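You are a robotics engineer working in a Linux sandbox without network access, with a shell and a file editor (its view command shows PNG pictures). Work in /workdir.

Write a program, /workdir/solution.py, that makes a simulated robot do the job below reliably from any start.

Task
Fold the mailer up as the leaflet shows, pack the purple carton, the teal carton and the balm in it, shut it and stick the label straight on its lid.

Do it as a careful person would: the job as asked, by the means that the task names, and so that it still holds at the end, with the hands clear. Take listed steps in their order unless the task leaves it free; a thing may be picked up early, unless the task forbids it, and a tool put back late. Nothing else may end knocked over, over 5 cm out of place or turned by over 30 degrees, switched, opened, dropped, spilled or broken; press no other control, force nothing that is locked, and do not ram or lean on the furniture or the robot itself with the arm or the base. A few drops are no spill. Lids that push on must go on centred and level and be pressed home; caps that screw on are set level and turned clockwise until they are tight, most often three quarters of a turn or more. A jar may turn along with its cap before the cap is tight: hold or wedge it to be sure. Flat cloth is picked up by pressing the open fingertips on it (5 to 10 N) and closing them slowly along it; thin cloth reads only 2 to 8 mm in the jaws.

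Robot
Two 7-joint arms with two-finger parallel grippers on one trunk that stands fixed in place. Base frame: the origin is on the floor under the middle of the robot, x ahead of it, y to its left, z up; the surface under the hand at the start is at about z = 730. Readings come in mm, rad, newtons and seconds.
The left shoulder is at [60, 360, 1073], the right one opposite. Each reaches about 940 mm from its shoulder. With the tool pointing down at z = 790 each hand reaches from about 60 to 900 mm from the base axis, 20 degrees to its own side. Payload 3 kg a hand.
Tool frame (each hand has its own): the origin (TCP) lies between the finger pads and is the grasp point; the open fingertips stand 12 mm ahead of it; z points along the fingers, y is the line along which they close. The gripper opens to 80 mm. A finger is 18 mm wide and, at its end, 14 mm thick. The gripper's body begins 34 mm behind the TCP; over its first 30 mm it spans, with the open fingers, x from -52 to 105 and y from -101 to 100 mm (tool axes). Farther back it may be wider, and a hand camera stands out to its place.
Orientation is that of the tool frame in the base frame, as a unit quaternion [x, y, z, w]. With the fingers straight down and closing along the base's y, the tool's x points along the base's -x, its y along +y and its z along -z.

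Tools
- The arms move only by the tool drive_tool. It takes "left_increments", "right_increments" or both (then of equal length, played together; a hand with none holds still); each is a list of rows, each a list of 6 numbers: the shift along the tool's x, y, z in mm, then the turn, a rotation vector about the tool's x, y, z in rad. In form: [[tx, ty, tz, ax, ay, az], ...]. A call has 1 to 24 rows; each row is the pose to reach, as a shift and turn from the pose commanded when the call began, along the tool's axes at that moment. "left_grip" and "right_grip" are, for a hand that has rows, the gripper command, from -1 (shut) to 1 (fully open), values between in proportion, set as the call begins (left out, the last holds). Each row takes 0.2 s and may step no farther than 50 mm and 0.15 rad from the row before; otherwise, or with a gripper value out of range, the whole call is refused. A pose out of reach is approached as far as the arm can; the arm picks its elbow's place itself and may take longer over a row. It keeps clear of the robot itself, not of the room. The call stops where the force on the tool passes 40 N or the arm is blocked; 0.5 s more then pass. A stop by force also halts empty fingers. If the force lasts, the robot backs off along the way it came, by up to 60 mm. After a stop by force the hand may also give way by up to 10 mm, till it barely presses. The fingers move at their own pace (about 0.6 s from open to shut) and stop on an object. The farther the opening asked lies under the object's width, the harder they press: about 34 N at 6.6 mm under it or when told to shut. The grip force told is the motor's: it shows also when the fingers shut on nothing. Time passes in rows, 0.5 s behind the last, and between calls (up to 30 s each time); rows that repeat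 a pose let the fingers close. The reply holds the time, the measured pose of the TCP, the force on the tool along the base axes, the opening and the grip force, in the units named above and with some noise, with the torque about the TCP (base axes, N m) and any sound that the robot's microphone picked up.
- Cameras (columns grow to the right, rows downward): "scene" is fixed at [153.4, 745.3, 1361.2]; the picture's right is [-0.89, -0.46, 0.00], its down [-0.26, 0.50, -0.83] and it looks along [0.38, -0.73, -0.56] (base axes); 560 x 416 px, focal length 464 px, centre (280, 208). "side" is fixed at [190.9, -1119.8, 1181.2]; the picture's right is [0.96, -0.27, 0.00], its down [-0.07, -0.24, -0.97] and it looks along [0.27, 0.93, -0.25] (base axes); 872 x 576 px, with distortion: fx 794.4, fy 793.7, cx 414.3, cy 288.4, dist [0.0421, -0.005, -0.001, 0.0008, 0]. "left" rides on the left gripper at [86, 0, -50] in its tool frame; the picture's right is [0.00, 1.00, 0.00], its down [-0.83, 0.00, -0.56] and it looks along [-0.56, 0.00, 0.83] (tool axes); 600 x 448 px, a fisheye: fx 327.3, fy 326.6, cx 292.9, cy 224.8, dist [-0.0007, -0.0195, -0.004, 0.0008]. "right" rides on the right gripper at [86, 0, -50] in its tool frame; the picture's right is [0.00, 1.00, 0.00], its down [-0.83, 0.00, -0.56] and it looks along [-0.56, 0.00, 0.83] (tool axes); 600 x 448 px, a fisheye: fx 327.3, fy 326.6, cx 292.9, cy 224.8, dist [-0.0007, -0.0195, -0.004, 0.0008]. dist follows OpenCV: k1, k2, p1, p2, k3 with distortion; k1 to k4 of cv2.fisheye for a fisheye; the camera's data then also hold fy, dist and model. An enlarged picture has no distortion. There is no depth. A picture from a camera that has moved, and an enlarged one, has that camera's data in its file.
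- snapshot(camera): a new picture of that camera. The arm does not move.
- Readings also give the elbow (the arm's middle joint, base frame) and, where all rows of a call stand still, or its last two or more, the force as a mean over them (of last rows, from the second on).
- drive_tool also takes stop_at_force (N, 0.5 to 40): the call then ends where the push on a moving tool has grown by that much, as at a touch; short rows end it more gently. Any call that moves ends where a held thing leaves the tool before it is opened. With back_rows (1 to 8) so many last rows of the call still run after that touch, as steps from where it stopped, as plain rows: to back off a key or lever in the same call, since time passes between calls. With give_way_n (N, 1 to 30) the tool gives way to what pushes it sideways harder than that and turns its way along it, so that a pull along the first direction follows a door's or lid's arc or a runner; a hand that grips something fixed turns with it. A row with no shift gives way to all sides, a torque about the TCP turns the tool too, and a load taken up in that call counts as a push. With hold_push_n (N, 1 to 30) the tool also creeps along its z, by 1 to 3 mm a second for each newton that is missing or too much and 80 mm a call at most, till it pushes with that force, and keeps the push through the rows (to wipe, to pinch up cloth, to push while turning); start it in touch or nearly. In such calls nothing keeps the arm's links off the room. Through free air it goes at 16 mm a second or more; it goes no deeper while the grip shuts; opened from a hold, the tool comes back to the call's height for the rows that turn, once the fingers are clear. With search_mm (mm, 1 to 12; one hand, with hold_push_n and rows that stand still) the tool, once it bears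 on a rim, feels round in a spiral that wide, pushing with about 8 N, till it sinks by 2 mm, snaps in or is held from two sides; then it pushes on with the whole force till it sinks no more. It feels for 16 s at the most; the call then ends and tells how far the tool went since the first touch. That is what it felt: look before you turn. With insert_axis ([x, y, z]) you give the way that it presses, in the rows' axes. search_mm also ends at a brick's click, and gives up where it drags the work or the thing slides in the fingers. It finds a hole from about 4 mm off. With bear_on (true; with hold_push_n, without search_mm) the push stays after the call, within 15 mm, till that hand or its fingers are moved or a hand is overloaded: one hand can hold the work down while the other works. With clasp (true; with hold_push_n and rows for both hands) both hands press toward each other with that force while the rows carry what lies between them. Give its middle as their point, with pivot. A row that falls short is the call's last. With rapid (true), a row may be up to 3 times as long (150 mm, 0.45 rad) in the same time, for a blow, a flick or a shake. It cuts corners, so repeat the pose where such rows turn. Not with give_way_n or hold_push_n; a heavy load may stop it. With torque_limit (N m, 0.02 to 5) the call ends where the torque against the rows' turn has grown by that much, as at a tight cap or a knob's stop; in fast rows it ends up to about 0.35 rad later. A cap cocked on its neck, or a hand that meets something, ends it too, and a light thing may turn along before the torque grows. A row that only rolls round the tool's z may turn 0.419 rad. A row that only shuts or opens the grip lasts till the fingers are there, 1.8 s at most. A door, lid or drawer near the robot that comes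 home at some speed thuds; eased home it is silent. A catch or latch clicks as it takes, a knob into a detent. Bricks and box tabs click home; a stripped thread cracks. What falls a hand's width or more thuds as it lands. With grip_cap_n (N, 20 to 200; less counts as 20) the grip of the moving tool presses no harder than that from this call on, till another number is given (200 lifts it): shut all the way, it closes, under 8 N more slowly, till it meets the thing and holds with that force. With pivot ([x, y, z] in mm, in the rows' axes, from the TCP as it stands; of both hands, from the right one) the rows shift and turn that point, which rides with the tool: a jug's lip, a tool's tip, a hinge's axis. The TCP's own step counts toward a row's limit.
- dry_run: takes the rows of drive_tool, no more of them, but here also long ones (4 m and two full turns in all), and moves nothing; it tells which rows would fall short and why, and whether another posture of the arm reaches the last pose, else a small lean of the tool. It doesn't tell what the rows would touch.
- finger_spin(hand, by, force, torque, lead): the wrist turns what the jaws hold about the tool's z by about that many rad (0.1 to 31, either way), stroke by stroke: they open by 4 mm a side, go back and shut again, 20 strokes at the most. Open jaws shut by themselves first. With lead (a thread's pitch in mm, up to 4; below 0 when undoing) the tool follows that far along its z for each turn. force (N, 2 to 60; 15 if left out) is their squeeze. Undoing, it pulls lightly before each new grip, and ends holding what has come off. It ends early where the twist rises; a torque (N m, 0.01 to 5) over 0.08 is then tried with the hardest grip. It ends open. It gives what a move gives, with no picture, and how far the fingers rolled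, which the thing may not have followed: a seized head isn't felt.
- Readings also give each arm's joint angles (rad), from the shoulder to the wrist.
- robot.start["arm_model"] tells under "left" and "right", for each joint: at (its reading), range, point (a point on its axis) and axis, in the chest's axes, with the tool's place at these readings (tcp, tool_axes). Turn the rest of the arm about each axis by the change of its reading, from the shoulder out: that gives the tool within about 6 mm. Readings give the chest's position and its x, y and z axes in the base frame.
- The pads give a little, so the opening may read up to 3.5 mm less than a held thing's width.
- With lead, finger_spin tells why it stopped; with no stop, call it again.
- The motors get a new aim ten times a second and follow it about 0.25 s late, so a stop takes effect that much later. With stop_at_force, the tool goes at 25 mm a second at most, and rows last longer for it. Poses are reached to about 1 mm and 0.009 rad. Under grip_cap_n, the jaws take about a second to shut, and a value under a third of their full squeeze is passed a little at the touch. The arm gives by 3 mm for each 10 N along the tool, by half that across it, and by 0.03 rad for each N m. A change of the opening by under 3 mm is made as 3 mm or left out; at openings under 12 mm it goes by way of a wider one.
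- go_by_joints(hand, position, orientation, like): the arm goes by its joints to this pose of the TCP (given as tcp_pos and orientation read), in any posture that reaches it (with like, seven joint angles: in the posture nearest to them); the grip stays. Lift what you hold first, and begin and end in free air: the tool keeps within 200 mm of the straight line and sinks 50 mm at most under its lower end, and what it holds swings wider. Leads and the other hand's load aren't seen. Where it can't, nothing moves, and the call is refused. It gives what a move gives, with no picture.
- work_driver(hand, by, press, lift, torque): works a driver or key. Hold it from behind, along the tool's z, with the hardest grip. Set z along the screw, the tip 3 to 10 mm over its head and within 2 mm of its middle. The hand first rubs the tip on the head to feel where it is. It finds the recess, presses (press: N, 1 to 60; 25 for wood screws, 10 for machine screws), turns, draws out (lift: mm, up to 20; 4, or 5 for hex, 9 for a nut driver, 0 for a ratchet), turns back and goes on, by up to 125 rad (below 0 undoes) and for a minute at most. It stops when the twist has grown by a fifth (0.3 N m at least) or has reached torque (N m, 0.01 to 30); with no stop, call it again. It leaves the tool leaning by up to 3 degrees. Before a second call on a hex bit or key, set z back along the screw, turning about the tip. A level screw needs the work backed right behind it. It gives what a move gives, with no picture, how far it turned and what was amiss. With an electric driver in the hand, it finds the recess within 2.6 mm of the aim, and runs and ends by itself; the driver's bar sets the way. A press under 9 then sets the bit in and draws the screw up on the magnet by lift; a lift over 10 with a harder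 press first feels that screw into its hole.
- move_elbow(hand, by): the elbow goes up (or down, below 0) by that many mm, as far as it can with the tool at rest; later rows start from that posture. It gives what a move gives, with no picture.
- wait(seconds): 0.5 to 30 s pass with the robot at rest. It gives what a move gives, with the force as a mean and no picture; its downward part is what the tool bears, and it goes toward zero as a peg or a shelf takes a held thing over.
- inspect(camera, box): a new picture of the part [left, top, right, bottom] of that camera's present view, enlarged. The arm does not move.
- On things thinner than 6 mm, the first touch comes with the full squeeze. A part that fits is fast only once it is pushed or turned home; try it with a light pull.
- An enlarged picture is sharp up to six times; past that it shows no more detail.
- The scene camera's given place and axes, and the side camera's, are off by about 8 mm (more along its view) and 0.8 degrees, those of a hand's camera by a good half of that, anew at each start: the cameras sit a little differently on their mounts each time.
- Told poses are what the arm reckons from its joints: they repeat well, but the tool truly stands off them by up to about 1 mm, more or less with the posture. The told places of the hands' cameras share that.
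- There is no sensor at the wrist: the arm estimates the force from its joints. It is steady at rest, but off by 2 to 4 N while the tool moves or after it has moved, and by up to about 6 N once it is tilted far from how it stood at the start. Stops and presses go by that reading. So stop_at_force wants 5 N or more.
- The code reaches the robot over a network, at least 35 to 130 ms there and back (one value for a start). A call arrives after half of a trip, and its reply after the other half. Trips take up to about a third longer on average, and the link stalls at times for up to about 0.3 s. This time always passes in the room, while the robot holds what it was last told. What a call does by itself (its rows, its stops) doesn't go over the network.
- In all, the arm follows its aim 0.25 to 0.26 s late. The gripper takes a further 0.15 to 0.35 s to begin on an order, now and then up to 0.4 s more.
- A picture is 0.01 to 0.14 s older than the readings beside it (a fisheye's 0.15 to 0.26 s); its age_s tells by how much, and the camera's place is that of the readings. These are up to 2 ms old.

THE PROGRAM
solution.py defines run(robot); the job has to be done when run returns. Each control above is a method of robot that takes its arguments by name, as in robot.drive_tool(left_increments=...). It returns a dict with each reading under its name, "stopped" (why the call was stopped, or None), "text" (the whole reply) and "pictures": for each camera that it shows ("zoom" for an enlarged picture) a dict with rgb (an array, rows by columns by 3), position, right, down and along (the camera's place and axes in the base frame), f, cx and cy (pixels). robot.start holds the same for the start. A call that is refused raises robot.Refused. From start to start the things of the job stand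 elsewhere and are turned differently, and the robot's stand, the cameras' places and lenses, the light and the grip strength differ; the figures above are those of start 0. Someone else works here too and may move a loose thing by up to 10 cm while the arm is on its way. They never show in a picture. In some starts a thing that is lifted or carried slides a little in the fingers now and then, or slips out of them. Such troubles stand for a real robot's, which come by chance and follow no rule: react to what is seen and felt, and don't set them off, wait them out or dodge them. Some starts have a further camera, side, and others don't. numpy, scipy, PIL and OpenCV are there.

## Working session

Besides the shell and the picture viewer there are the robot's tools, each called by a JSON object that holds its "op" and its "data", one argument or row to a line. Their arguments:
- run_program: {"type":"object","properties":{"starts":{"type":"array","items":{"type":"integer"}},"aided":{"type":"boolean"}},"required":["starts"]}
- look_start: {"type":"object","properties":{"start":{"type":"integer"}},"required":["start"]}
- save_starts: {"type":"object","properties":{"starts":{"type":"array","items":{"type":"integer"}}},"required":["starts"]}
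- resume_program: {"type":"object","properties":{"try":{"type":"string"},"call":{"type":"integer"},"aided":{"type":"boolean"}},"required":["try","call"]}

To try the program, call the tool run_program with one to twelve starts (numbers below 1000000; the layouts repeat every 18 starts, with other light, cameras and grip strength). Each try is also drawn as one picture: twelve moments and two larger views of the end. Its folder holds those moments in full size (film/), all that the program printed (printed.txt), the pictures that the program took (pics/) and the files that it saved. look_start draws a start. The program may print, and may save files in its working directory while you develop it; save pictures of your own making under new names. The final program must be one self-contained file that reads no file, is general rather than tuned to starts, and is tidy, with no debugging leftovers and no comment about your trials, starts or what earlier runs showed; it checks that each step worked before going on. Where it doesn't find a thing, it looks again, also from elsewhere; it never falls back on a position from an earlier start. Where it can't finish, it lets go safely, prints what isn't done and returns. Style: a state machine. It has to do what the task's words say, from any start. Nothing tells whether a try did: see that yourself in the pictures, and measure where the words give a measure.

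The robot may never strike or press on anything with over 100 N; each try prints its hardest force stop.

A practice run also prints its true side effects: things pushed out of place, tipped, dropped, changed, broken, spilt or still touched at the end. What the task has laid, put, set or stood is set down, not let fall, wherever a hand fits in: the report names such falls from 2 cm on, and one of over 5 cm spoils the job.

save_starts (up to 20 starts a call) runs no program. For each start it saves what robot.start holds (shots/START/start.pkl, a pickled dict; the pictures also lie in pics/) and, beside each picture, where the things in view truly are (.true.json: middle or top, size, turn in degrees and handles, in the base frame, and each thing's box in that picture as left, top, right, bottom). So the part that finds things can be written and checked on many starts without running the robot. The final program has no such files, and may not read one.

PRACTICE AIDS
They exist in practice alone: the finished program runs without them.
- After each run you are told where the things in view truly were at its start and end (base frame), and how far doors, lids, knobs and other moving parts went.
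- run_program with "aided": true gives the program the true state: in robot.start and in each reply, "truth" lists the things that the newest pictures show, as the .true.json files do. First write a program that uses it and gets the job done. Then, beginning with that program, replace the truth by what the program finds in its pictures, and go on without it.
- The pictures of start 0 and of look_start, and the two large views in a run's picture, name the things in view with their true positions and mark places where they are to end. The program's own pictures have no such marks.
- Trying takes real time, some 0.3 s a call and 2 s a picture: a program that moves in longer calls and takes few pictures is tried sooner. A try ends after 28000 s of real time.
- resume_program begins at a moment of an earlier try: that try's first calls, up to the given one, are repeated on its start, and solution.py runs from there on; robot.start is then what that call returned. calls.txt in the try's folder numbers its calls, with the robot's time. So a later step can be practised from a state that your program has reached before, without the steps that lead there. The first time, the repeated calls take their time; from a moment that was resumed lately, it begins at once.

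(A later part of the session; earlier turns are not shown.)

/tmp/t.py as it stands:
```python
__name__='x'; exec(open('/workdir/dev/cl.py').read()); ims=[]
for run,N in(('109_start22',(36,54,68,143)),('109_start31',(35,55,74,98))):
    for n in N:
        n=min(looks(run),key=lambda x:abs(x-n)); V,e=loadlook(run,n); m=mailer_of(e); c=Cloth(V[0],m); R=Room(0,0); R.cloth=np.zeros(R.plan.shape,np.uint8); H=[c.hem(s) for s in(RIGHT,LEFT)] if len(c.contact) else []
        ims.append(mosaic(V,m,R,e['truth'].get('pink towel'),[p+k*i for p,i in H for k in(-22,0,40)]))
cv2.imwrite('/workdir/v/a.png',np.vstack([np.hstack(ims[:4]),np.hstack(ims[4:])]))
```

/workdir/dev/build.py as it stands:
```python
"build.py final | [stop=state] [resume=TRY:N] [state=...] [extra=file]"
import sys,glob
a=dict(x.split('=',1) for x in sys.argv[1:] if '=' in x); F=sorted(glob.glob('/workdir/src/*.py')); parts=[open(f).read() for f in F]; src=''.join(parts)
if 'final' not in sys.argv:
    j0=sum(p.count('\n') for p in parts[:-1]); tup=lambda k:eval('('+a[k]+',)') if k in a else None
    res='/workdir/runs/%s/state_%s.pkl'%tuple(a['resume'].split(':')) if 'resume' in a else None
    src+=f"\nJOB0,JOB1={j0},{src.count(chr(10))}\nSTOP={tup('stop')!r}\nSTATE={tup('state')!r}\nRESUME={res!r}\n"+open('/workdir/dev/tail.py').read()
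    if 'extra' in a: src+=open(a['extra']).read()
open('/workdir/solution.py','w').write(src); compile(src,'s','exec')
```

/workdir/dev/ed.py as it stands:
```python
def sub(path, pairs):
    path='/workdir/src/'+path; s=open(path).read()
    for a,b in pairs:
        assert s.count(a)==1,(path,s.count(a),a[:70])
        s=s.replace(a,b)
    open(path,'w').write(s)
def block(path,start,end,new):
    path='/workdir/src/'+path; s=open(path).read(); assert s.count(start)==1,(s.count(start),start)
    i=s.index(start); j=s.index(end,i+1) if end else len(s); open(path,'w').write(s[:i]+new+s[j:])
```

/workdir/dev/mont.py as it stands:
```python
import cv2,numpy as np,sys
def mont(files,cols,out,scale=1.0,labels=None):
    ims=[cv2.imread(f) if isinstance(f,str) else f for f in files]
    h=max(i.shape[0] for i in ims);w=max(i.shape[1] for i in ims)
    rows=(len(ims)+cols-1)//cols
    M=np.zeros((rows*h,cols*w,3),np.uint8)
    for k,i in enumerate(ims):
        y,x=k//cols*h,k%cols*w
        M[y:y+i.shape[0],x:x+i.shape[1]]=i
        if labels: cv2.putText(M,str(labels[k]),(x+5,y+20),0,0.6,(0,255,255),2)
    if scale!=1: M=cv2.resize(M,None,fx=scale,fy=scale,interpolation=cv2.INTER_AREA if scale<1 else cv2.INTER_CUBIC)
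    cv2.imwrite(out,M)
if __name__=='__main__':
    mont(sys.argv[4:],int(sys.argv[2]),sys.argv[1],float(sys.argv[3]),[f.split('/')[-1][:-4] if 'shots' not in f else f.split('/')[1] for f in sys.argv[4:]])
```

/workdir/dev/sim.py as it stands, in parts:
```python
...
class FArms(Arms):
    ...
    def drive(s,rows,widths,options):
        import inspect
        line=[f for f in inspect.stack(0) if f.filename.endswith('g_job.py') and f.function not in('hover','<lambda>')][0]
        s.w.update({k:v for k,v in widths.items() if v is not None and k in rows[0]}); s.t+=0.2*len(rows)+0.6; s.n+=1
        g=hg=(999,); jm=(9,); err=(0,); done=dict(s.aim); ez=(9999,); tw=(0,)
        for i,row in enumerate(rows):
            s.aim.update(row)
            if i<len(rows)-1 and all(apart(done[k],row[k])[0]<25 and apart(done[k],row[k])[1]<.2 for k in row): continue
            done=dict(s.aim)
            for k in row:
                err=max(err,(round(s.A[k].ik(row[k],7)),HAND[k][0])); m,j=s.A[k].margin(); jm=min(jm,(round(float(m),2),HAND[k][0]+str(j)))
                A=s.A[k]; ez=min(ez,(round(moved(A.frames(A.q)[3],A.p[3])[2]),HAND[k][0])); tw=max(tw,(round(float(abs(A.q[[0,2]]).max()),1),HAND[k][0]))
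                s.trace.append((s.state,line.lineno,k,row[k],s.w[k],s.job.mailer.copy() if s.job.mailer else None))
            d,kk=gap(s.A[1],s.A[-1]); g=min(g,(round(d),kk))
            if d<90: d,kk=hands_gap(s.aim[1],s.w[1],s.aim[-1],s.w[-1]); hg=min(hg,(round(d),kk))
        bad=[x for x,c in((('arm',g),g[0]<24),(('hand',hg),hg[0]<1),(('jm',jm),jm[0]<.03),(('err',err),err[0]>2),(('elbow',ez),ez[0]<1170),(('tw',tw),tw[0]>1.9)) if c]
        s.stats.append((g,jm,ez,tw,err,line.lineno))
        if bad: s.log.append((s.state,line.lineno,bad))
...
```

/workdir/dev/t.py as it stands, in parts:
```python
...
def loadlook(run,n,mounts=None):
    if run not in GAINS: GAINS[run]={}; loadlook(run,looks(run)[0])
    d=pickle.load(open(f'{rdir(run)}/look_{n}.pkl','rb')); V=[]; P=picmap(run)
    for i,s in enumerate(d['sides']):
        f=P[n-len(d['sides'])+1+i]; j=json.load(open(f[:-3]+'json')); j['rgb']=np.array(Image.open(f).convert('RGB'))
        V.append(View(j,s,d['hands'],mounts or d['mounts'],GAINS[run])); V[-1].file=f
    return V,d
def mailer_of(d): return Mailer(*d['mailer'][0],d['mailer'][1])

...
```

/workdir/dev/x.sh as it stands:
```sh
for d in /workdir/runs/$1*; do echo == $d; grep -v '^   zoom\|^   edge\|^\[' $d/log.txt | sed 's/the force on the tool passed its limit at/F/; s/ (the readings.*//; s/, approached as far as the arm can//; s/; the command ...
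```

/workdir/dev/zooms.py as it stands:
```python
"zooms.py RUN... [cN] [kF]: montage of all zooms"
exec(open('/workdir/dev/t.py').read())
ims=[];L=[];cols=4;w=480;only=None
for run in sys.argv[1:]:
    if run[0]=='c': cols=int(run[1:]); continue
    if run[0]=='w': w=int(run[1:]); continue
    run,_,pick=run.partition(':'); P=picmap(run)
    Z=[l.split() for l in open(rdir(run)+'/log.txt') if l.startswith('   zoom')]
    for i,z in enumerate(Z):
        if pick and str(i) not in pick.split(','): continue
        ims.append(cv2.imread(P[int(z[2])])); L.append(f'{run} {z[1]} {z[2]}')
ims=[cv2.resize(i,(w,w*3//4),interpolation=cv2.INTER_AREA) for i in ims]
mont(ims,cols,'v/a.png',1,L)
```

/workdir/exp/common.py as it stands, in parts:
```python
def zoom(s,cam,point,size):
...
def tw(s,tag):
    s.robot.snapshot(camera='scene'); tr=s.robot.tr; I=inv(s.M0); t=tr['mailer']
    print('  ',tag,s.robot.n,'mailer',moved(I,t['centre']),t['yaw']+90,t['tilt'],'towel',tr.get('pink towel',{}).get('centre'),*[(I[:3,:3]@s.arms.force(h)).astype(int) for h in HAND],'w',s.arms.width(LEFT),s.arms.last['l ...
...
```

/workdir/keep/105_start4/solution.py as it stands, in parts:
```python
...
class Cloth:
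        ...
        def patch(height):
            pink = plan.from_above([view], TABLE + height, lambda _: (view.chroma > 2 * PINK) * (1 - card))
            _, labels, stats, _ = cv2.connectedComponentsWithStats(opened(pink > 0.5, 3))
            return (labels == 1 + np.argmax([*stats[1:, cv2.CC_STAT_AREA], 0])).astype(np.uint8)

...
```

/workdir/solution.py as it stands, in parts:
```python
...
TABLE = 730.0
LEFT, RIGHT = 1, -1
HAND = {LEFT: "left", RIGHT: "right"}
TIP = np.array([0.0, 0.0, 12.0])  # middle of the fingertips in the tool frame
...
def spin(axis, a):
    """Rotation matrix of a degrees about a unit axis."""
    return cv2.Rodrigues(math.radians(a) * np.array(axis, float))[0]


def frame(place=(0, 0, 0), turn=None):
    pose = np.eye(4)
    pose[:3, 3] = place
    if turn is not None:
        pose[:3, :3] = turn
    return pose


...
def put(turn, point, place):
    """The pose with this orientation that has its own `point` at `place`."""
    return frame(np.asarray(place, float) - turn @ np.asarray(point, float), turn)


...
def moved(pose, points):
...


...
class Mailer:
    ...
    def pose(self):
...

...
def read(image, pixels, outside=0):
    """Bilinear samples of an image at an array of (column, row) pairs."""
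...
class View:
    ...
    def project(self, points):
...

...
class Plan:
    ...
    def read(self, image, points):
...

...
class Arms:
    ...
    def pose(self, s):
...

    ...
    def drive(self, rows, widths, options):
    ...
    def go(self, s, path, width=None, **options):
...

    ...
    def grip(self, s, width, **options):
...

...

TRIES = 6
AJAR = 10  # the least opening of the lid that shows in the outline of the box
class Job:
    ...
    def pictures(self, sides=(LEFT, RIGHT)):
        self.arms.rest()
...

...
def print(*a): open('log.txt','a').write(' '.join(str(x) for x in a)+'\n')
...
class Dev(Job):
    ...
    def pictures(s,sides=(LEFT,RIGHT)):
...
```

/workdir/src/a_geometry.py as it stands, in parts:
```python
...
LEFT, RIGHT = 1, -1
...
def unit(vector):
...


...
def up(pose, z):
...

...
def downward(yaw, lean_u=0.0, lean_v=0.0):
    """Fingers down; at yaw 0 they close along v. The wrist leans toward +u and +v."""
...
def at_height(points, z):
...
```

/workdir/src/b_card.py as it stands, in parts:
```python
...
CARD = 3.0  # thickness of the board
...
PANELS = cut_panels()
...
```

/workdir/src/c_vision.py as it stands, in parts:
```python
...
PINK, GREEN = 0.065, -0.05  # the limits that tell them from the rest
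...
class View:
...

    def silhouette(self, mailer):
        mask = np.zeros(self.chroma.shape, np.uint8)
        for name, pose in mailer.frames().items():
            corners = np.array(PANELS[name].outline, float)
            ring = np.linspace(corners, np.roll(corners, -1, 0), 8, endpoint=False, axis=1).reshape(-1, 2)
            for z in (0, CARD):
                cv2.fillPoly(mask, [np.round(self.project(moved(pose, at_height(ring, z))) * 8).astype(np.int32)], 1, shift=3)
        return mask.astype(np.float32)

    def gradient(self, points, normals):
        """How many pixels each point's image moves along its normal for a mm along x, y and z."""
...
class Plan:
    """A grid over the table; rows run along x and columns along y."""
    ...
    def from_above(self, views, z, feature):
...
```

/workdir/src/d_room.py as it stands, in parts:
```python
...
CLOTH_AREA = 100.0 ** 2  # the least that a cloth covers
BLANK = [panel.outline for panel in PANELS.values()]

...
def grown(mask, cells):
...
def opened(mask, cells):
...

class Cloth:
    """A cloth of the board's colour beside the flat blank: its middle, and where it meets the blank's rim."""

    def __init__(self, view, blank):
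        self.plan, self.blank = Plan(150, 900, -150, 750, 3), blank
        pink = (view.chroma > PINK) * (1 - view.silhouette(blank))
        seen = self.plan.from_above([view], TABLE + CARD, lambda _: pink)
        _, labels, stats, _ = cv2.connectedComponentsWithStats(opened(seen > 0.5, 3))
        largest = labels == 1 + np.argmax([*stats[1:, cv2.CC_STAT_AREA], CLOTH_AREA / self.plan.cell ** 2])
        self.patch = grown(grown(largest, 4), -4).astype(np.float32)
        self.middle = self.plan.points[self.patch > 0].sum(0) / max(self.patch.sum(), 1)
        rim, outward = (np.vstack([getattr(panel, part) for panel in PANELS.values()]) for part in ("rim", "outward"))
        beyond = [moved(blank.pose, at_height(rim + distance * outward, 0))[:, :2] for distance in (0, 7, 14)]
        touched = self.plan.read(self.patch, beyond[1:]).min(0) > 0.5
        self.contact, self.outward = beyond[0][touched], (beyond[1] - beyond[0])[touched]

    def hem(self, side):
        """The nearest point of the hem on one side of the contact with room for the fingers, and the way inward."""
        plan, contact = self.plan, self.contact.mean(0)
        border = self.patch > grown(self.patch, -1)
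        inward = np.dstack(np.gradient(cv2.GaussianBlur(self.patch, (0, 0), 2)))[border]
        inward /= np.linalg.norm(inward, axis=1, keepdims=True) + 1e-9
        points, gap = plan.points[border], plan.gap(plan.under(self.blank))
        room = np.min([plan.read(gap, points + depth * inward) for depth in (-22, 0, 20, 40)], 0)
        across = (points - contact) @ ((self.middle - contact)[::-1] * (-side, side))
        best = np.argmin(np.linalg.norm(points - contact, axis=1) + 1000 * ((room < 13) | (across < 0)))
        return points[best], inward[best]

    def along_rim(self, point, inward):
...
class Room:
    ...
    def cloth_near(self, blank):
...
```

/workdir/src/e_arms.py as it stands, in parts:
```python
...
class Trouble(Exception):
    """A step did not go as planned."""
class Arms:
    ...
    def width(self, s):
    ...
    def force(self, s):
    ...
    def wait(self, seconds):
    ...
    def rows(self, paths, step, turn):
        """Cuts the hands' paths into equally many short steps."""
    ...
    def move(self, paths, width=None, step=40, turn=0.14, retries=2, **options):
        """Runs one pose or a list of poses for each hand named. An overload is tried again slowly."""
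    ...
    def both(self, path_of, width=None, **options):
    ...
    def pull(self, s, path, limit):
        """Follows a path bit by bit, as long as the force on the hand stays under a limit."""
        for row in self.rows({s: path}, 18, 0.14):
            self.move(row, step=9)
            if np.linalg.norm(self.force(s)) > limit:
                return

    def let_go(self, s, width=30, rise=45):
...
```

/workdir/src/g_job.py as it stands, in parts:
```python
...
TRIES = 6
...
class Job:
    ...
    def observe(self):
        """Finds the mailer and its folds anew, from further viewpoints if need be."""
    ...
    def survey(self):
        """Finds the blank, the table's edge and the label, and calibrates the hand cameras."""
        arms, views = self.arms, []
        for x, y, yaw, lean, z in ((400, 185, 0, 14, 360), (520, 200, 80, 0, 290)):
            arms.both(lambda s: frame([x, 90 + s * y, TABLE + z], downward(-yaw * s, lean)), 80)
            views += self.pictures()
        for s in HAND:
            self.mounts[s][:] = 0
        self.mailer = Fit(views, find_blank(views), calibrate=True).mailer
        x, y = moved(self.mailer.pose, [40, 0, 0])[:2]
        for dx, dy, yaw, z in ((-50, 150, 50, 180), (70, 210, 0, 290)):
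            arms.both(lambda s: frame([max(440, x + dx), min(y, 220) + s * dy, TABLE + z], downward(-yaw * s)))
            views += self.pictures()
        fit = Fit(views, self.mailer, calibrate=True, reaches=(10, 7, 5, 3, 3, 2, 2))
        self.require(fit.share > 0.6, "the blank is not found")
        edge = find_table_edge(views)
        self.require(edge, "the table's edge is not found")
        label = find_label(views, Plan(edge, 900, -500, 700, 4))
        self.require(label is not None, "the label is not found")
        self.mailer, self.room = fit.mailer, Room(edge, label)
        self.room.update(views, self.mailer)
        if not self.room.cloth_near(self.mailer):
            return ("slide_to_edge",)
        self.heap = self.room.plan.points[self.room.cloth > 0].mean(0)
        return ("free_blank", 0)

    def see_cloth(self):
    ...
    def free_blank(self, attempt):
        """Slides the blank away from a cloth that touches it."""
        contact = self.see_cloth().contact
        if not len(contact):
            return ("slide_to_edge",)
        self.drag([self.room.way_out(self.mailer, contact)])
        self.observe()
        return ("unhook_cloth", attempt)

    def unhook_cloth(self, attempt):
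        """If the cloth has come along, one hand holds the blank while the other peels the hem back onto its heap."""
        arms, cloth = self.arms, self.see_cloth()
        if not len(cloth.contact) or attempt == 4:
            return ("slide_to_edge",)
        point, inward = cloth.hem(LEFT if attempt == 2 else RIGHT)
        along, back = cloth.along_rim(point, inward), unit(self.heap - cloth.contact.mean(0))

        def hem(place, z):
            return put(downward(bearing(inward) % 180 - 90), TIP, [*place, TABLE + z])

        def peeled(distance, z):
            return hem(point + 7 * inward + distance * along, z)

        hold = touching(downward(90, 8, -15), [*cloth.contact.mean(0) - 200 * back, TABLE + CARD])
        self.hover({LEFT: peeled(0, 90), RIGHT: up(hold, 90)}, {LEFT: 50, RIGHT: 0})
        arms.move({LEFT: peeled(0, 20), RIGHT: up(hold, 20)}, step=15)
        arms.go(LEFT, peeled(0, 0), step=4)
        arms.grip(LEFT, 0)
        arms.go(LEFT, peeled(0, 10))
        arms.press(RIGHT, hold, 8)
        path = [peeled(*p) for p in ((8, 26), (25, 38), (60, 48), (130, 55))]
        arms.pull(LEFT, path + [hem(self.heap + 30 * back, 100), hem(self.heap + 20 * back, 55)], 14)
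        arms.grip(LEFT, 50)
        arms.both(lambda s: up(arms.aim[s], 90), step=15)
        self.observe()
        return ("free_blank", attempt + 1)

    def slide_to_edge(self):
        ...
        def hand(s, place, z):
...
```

View /workdir/v/a.png

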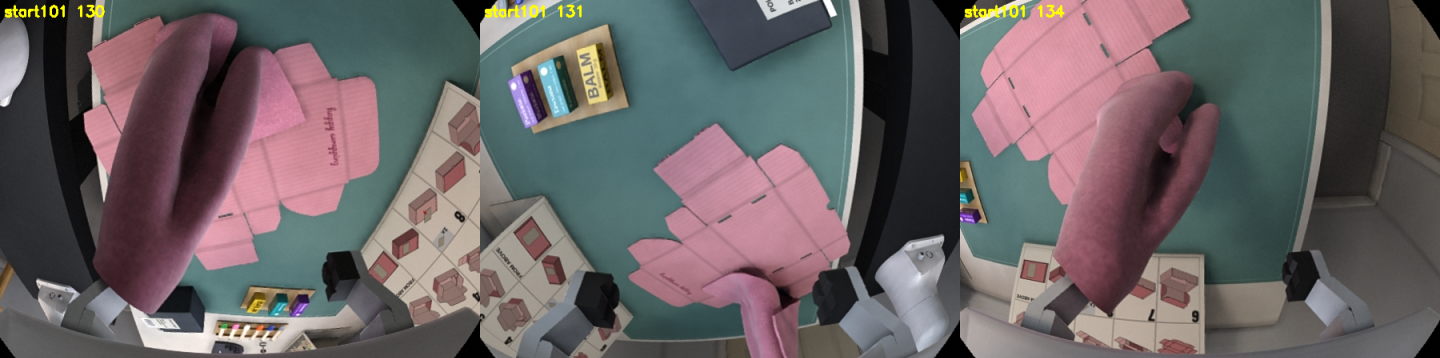

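```bash
cd /workdir && cat exp/common.py - > exp/c.py <<'E'
def exp(s):
    A=s.arms; A.last=s.robot.start; A.aim={h:A.pose(h) for h in HAND}; s.M0=s.mailer.pose; T=A.aim[LEFT][:3,:3]
    def at(z,d=(0,0),t=0): return put(spin((0,0,1),t)@T,TIP,[*s.heap+d,TABLE+z])
    def hangs(tag):
        A.go(LEFT,at(230),80); v=s.pictures([LEFT])[0]
        c=[read(v.chroma,v.project(moved(A.pose(LEFT),[(9,y*k,z) for k in(43,47,51) for z in(-4,2,8)]))).round(2).tolist() for y in(-1,1)]
        print(tag,[np.median(x) for x in c]); tw(s,tag); return max(np.median(x) for x in c)>.1
    if not hangs('start'): return
    zoom(s,'left',moved(A.pose(LEFT),[0,-47,0]),35); zoom(s,'scene',moved(A.pose(LEFT),[0,-47,0]),50)
    A.go(LEFT,at(150)); A.drive([{LEFT:at(150+z)} for z in(0,80,0,80,0,80,0,0)],{},{'rapid':True})
    if not hangs('shaken'): return
    A.go(LEFT,at(120)); A.grip(LEFT,0); A.grip(LEFT,80)
    if not hangs('clapped'): return
    A.go(LEFT,at(40)); A.go(LEFT,at(0),step=4,stop_at_force=10); A.go(LEFT,[A.aim[LEFT]@frame([x,0,0]) for x in(25,-25,0)],step=8)
    if not hangs('wiped'): return
    A.go(LEFT,at(40),0); A.go(LEFT,at(0),step=4,stop_at_force=20); A.grip(LEFT,80)
    if not hangs('spread'): return
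Dev.exp=exp
E
ls runs/114_start101/state_7*; python dev/build.py resume=114_start101:76 state="'exp'" extra=exp/c.py && sed -i 's/^TRIES = 6/TRIES = 1/' solution.py && echo ok
```

```text
runs/114_start101/state_76.pkl
ok
```

{"op": "resume_program", "data": {
  "try": "114_start101",
  "call": 126,
  "aided": true
}}

```text
start 101: the program ran to its end; ended at 182 s after 23 calls; force stops 2, the hardest at 44 N; side effects: none; picture: runs/115_start101/film.png
truly, at the start (base frame, mm): mailer middle [455.0, 212.0, 732.0], turned -98.0 degrees; purple carton middle [692.0, -166.0, 749.0], turned -89.0 degrees; mailer inside top [459.0, 212.0, 733.0], turned -98.0 degrees; teal carton middle [635.0, -164.0, 749.0], turned -91.0 degrees; balm middle [579.0, -163.0, 747.0], turned -94.0 degrees; label middle [354.0, -224.0, 805.0], turned -71.0 degrees; label feeder middle [389.0, -211.0, 767.0], turned -71.0 degrees; goods board middle [635.0, -164.0, 733.0], turned -91.0 degrees; swatch stick middle [524.0, -368.0, 748.0], turned 89.0 degrees; swatch stick middle [558.0, -368.0, 748.0], turned 90.0 degrees; swatch stick middle [592.0, -368.0, 748.0], turned 91.0 degrees; swatch stick middle [629.0, -368.0, 748.0], turned 89.0 degrees; swatch stick middle [663.0, -368.0, 748.0], turned 90.0 degrees; stick rest middle [610.0, -370.0, 737.0], turned -90.0 degrees; mailer back wall middle [547.0, 200.0, 732.0], turned to -0.2 degrees (shut 90.0, open 0.0); swatch stick middle [697.0, -368.0, 748.0], turned 91.0 degrees
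truly, at the end (base frame, mm): mailer middle [396.0, 167.0, 732.0], turned -63.0 degrees; purple carton middle [692.0, -166.0, 749.0], turned -89.0 degrees; mailer inside top [400.0, 169.0, 733.0], turned -63.0 degrees; teal carton middle [635.0, -164.0, 749.0], turned -91.0 degrees; balm middle [579.0, -163.0, 747.0], turned -94.0 degrees; label middle [354.0, -224.0, 805.0], turned -71.0 degrees; mailer left front ear middle [259.0, 234.0, 732.0], turned to 1.3 degrees (shut 90.0, open 0.0); mailer front wall middle [314.0, 125.0, 732.0], turned to -0.0 degrees (shut 90.0, open 0.0); mailer left outer wall middle [337.0, 283.0, 732.0], turned to 0.8 degrees (shut 90.0, open 0.0); mailer left wall top middle [321.0, 314.0, 733.0], turned to 1.2 degrees (shut 90.0, open 0.0); mailer left inner wall middle [305.0, 344.0, 734.0], turned to 1.2 degrees (shut 90.0, open 0.0); pink towel middle [532.0, 466.0, 748.0], its own corners [[632.0, 474.0, 733.0], [422.0, 450.0, 733.0], [612.0, 413.0, 744.0], [513.0, 426.0, 742.0]], 30% lying open; mailer right front ear middle [371.0, 16.0, 732.0], turned to 1.0 degrees (shut 90.0, open 0.0); mailer left back ear middle [422.0, 318.0, 732.0], turned to 1.2 degrees (shut 90.0, open 0.0); mailer back wall middle [479.0, 210.0, 732.0], turned to 0.1 degrees (shut 90.0, open 0.0); mailer right outer wall middle [456.0, 52.0, 732.0], turned to 0.3 degrees (shut 90.0, open 0.0)
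truly, parts that move: mailer back wall turns from 90 (shut) to 0 (open) degrees: -0.2 at the start, -1.2 to 0.3 on the way, 0.1 at the end; mailer front wall turns from 90 (shut) to 0 (open) degrees: 0 at the start, 0 to 6.6 on the way, -0 at the end; mailer left front ear turns from 90 (shut) to 0 (open) degrees: -0 at the start, -0 to 1.4 on the way, 1.3 at the end; mailer left outer wall turns from 90 (shut) to 0 (open) degrees: 1.4 at the start, -0 to 13.3 on the way, 0.8 at the end; mailer right inner wall turns from 90 (shut) to 0 (open) degrees: 0.1 at the start, 0.1 to 0.1 on the way, 0.1 at the end; mailer left wall top turns from 90 (shut) to 0 (open) degrees: 1.5 at the start, 1.2 to 6.7 on the way, 1.2 at the end; mailer right wall top turns from 90 (shut) to 0 (open) degrees: 0.1 at the start, 0.1 to 0.1 on the way, 0.1 at the end; mailer left inner wall turns from 90 (shut) to 0 (open) degrees: 1.3 at the start, 1.2 to 6.2 on the way, 1.2 at the end
```

```bash
cd /workdir; sh dev/x.sh 115 150; OFF=126 python dev/zooms.py 115_start101 c2 w500
```

```text
== /workdir/runs/115_start101
start [np.float64(0.23999999463558197), np.float64(0.009999999776482582)]
   start 80 mailer [20.5 61 2] 27 0 towel [514, 464, 815] [ 0  0 -1] [0 2 1] w 80 [-0.02, -0.05, -0.05] 470
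shaken [np.float64(0.23999999463558197), np.float64(0)]
   shaken 90 mailer [20.5 61 2] 27 0 towel [517, 464, 814] [0 0 0] [0 0 1] w 80 [-0.02, -0.03, -0.04] 488
clapped [np.float64(0.03999999910593033), np.float64(0.009999999776482582)]
   clapped 97 mailer [20.5 61 2] 27 0 towel [532, 466, 748] [0 0 0] [0 0 2] w 80 [0, -0.08, -0.09] 502
   towel [[507, 481, 768]] [[532, 466, 748]]
END [99 181s/503]Traceback (most recent call last):
  File "/workdir/dev/zooms.py", line 11, in <module>
    ims.append(cv2.imread(P[int(z[2])])); L.append(f'{run} {z[1]} {z[2]}')
                          ~^^^^^^^^^^^
KeyError: 82
```

```bash
cd /workdir && cat > dev/mid.py <<'E'
exec(open('/workdir/dev/t.py').read())
R=[]
for run in ['114_start22','114_start29','114_start31','114_start101','112_start22','112_start29','112_start31','109_start28','109_start31']:
    for l in open(f'/workdir/runs/{run}/log.txt'):
        m=re.match(r'   cloth (\d+) (\d+) \[.*\] \[(\d+), (\d+), (\d+)\]',l)
        if not m or run=='114_start101' and 100<int(m[1])<360: continue
        V,d=loadlook(run,int(m[1])); v=V[0]; b=mailer_of(d); t=np.array([int(m[3]),int(m[4])]); c=Cloth(v,b); P=c.plan; o=[c.middle-t]
        pink=(v.chroma>PINK)*(1-v.silhouette(b))
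        for z in(25,40):
            seen=P.from_above([v],TABLE+z,lambda _:pink); _,L,st,_=cv2.connectedComponentsWithStats(opened(seen>.5,3)); g=(L==1+np.argmax(st[1:,4])); g=grown(grown(g,4),-4)
            o.append(P.points[g>0].mean(0)-t)
            if z==25:
                tone=P.from_above([v],TABLE+z,lambda _:v.tone[...,0]); w=np.hypot(*np.gradient(tone))*grown(g,-2); o.append((P.points*w[...,None]).sum((0,1))/w.sum()-t)
                w=np.minimum(w,.08); o.append((P.points*w[...,None]).sum((0,1))/w.sum()-t)
        R.append(o)
        if int(m[1])==19 or m[2]=='0': print(run,m[1],m[2],*np.round(o).astype(int))
R=np.array(R); print(R.mean(0).tolist().__repr__()[:0],*R.mean(0)); print(*R.std(0))
E
python dev/mid.py
```

```text
/workdir/dev/mid.py:17: RuntimeWarning: Mean of empty slice.
  R=np.array(R); print(R.mean(0).tolist().__repr__()[:0],*R.mean(0)); print(*R.std(0))
numpy/_core/_methods.py:144: RuntimeWarning: invalid value encountered in scalar divide
  ret = ret.dtype.type(ret / rcount)
Traceback (most recent call last):
  File "/workdir/dev/mid.py", line 17, in <module>
    R=np.array(R); print(R.mean(0).tolist().__repr__()[:0],*R.mean(0)); print(*R.std(0))
                   ~~~~~^^^^^^^^^^^^^^^^^^^^^^^^^^^^^^^^^^^^^^^^^^^^^^
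TypeError: Value after * must be an iterable, not numpy.float64
```

```bash
cd /workdir && sed -i "s|m=re.match(r'   cloth .*|m=re.match(r'   cloth (\\\\d+) (\\\\d+) \\\\[.*\\\\] \\\\[(\\\\d+), (\\\\d+), (\\\\d+)\\\\]',l.replace('.0,',',').replace('.0]',']'))|" dev/mid.py && grep -n "re.match" dev/mid.py && python dev/mid.py
```

```text
5:        m=re.match(r'   cloth (\d+) (\d+) \[.*\] \[(\d+), (\d+), (\d+)\]',l.replace('.0,',',').replace('.0]',']'))
114_start22 19 19 [31  0] [25 -5] [14  1] [16  0] [21 -8]
114_start22 88 0 [ 7 -3] [ 2 -8] [4 7] [4 3] [ -2 -11]
114_start29 19 30 [26  1] [19 -4] [8 3] [11  1] [16 -7]
114_start29 129 0 [ 3 -2] [-4 -7] [-13   2] [-13   0] [ -9 -11]
114_start31 19 16 [19 -7] [ 13 -11] [ 3 -3] [ 6 -4] [  9 -15]
114_start31 154 0 [  2 -10] [ -2 -15] [-7  1] [-5 -1] [ -5 -17]
114_start101 19 30 [25  1] [19 -3] [5 4] [9 1] [14 -7]
114_start101 370 0 [  1 -16] [ -2 -19] [-19  -9] [-12  -8] [ -5 -21]
112_start22 19 20 [31 -1] [24 -5] [13  2] [16  0] [20 -8]
112_start29 19 30 [26  1] [19 -4] [8 2] [10  1] [15 -7]
112_start31 19 15 [20 -7] [ 13 -11] [ 3 -3] [ 6 -4] [  9 -14]
109_start28 19 21 [20 -4] [13 -9] [ 2 -2] [ 5 -4] [  9 -12]
109_start28 35 0 [ 17 -10] [ 11 -14] [ 3 -4] [ 3 -7] [  6 -17]
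109_start31 19 16 [20 -7] [ 13 -11] [ 3 -2] [ 6 -5] [  9 -15]
 [18.6 -4. ] [12.9 -7.6] [ 0.9 -0.1] [ 3.1 -3. ] [  8.9 -10. ]
[8.3 6.4] [8.  6.8] [7.4 4.9] [7.2 4.7] [7.9 7.2]
```

```bash
cd /workdir && python - <<'E'
exec(open('/workdir/dev/ed.py').read())
block('d_room.py','class Cloth:','    def hem(self','''class Cloth:
    """A cloth of the board's colour beside the flat blank: its middle, and where it meets the blank's rim."""

    def __init__(self, view, blank):
        self.plan, self.blank = Plan(150, 900, -150, 750, 3), blank
        self.patch = self.largest_patch(view, TABLE + CARD)
        shade = self.plan.from_above([view], TABLE + FOLDS, lambda _: view.tone[..., 0])
        folds = np.hypot(*np.gradient(shade)) * grown(self.largest_patch(view, TABLE + FOLDS), -2)
        self.middle = np.tensordot(folds, self.plan.points) / (folds.sum() + 1e-9)
        rim, outward = (np.vstack([getattr(panel, part) for panel in PANELS.values()]) for part in ("rim", "outward"))
        beyond = [moved(blank.pose, at_height(rim + distance * outward, 0))[:, :2] for distance in (0, 7, 14)]
        touched = self.plan.read(self.patch, beyond[1:]).min(0) > 0.5
        self.contact, self.outward = beyond[0][touched], (beyond[1] - beyond[0])[touched]

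    def largest_patch(self, view, z):
        pink = self.plan.from_above([view], z, lambda _: (view.chroma > PINK) * (1 - view.silhouette(self.blank)))
        _, labels, stats, _ = cv2.connectedComponentsWithStats(opened(pink > 0.5, 3))
        largest = labels == 1 + np.argmax([*stats[1:, cv2.CC_STAT_AREA], CLOTH_AREA / self.plan.cell ** 2])
        return grown(grown(largest, 4), -4).astype(np.float32)

''')
sub('d_room.py',[('BLANK = [','FOLDS = 25.0  # mean height of a crumpled cloth\nBLANK = [')])
sub('e_arms.py',[('''        """Follows a path bit by bit, as long as the force on the hand stays under a limit."""
        for row in self.rows({s: path}, 18, 0.14):
            self.move(row, step=9)
            if np.linalg.norm(self.force(s)) > limit:
                return
''','''        """Follows a path bit by bit, and ends where a force over a limit lasts."""
        for row in self.rows({s: path}, 18, 0.14):
            self.move(row, step=9)
            if np.linalg.norm(self.force(s)) > limit:
                self.wait(1.5)
                if np.linalg.norm(self.force(s)) > limit:
                    return
''')])
sub('c_vision.py',[('''    def silhouette(self, mailer):''','''    def draped(self, pose, width):
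        """Whether something pink covers a fingertip of the camera's own hand."""
        tips = [[(9, s * (width / 2 + y), z) for y in (3, 7, 11) for z in (-4, 2, 8)] for s in (1, -1)]
        return np.median(read(self.chroma, self.project(moved(pose, tips))), 1).max() > 2 * PINK

    def silhouette(self, mailer):''')])
sub('g_job.py',[
('''        if not self.room.cloth_near(self.mailer):
            return ("slide_to_edge",)
        self.heap = self.room.plan.points[self.room.cloth > 0].mean(0)
        return ("free_blank", 0)
''','''        if self.room.cloth_near(self.mailer):
            self.heap = self.room.plan.points[self.room.cloth > 0].mean(0)
            cloth = self.see_cloth()
            if len(cloth.contact):
                self.heap = cloth.middle
                return ("free_blank", 0)
        return ("slide_to_edge",)
'''),
('''        if not len(contact):
            return ("slide_to_edge",)''','''        if not len(contact):
            return ("replace_cloth",)'''),
('''or attempt == 4:
            return ("slide_to_edge",)''','''or attempt == TRIES:
            return ("replace_cloth",)'''),
('LEFT if attempt == 2 else RIGHT','LEFT if attempt % 3 == 2 else RIGHT'),
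('''[hem(self.heap + 30 * back, 100), hem(self.heap + 20 * back, 55)], 14)
        arms.grip(LEFT, 50)
        arms.both(lambda s: up(arms.aim[s], 90), step=15)
        self.observe()
        return ("free_blank", attempt + 1)
''','''[hem(self.heap + 45 * back, 100), hem(self.heap + 35 * back, 55)], 14)
        self.drop_cloth()
        arms.go(RIGHT, up(hold, 90))
        self.observe()
        return ("free_blank", attempt + 1)

    def drop_cloth(self):
        """Lets the cloth go; while it clings to a finger, the fingers shut and open again low over its heap."""
        arms = self.arms
        high = up(arms.aim[LEFT], TABLE + 240 - arms.aim[LEFT][2, 3])
        for _ in range(TRIES):
            arms.grip(LEFT, 80)
            arms.go(LEFT, high, step=20)
            if not self.pictures([LEFT])[0].draped(arms.pose(LEFT), arms.width(LEFT)):
                return
            high = frame([*self.heap, high[2, 3]], high[:3, :3])
            arms.go(LEFT, [high, up(high, -120)], step=20)
            arms.grip(LEFT, 0)
        raise Trouble("the cloth clings to a finger")

    def replace_cloth(self):
        """Draws a cloth that has been dragged along back to where it lay."""
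        arms = self.arms
        for _ in range(3):
            cloth = self.see_cloth()
            shift = self.heap - cloth.middle
            if not cloth.patch.any() or np.linalg.norm(shift) < 30:
                break
            start, end = (put(downward(0), TIP, [*place, TABLE + 30])
                          for place in (cloth.middle, self.heap + 10 * unit(shift)))
            arms.go(LEFT, up(start, 50), 50)
            arms.go(LEFT, up(start, -24), step=6, stop_at_force=8)
            arms.grip(LEFT, 0)
            arms.pull(LEFT, [start, end], 14)
            self.drop_cloth()
        return ("slide_to_edge",)
'''),
])
E
python dev/build.py stop="'fold_front'" && echo ok
```

```text
ok
```

```bash
cd /workdir && python - <<'E'
exec(open('/workdir/dev/ed.py').read())
sub('g_job.py',[('''        self.drop_cloth()
        arms.go(RIGHT, up(hold, 90))
''','''        arms.go(RIGHT, up(hold, 30))
        self.drop_cloth()
''')])
E
python dev/build.py stop="'slide_to_edge'" && echo ok
```

```text
ok
```

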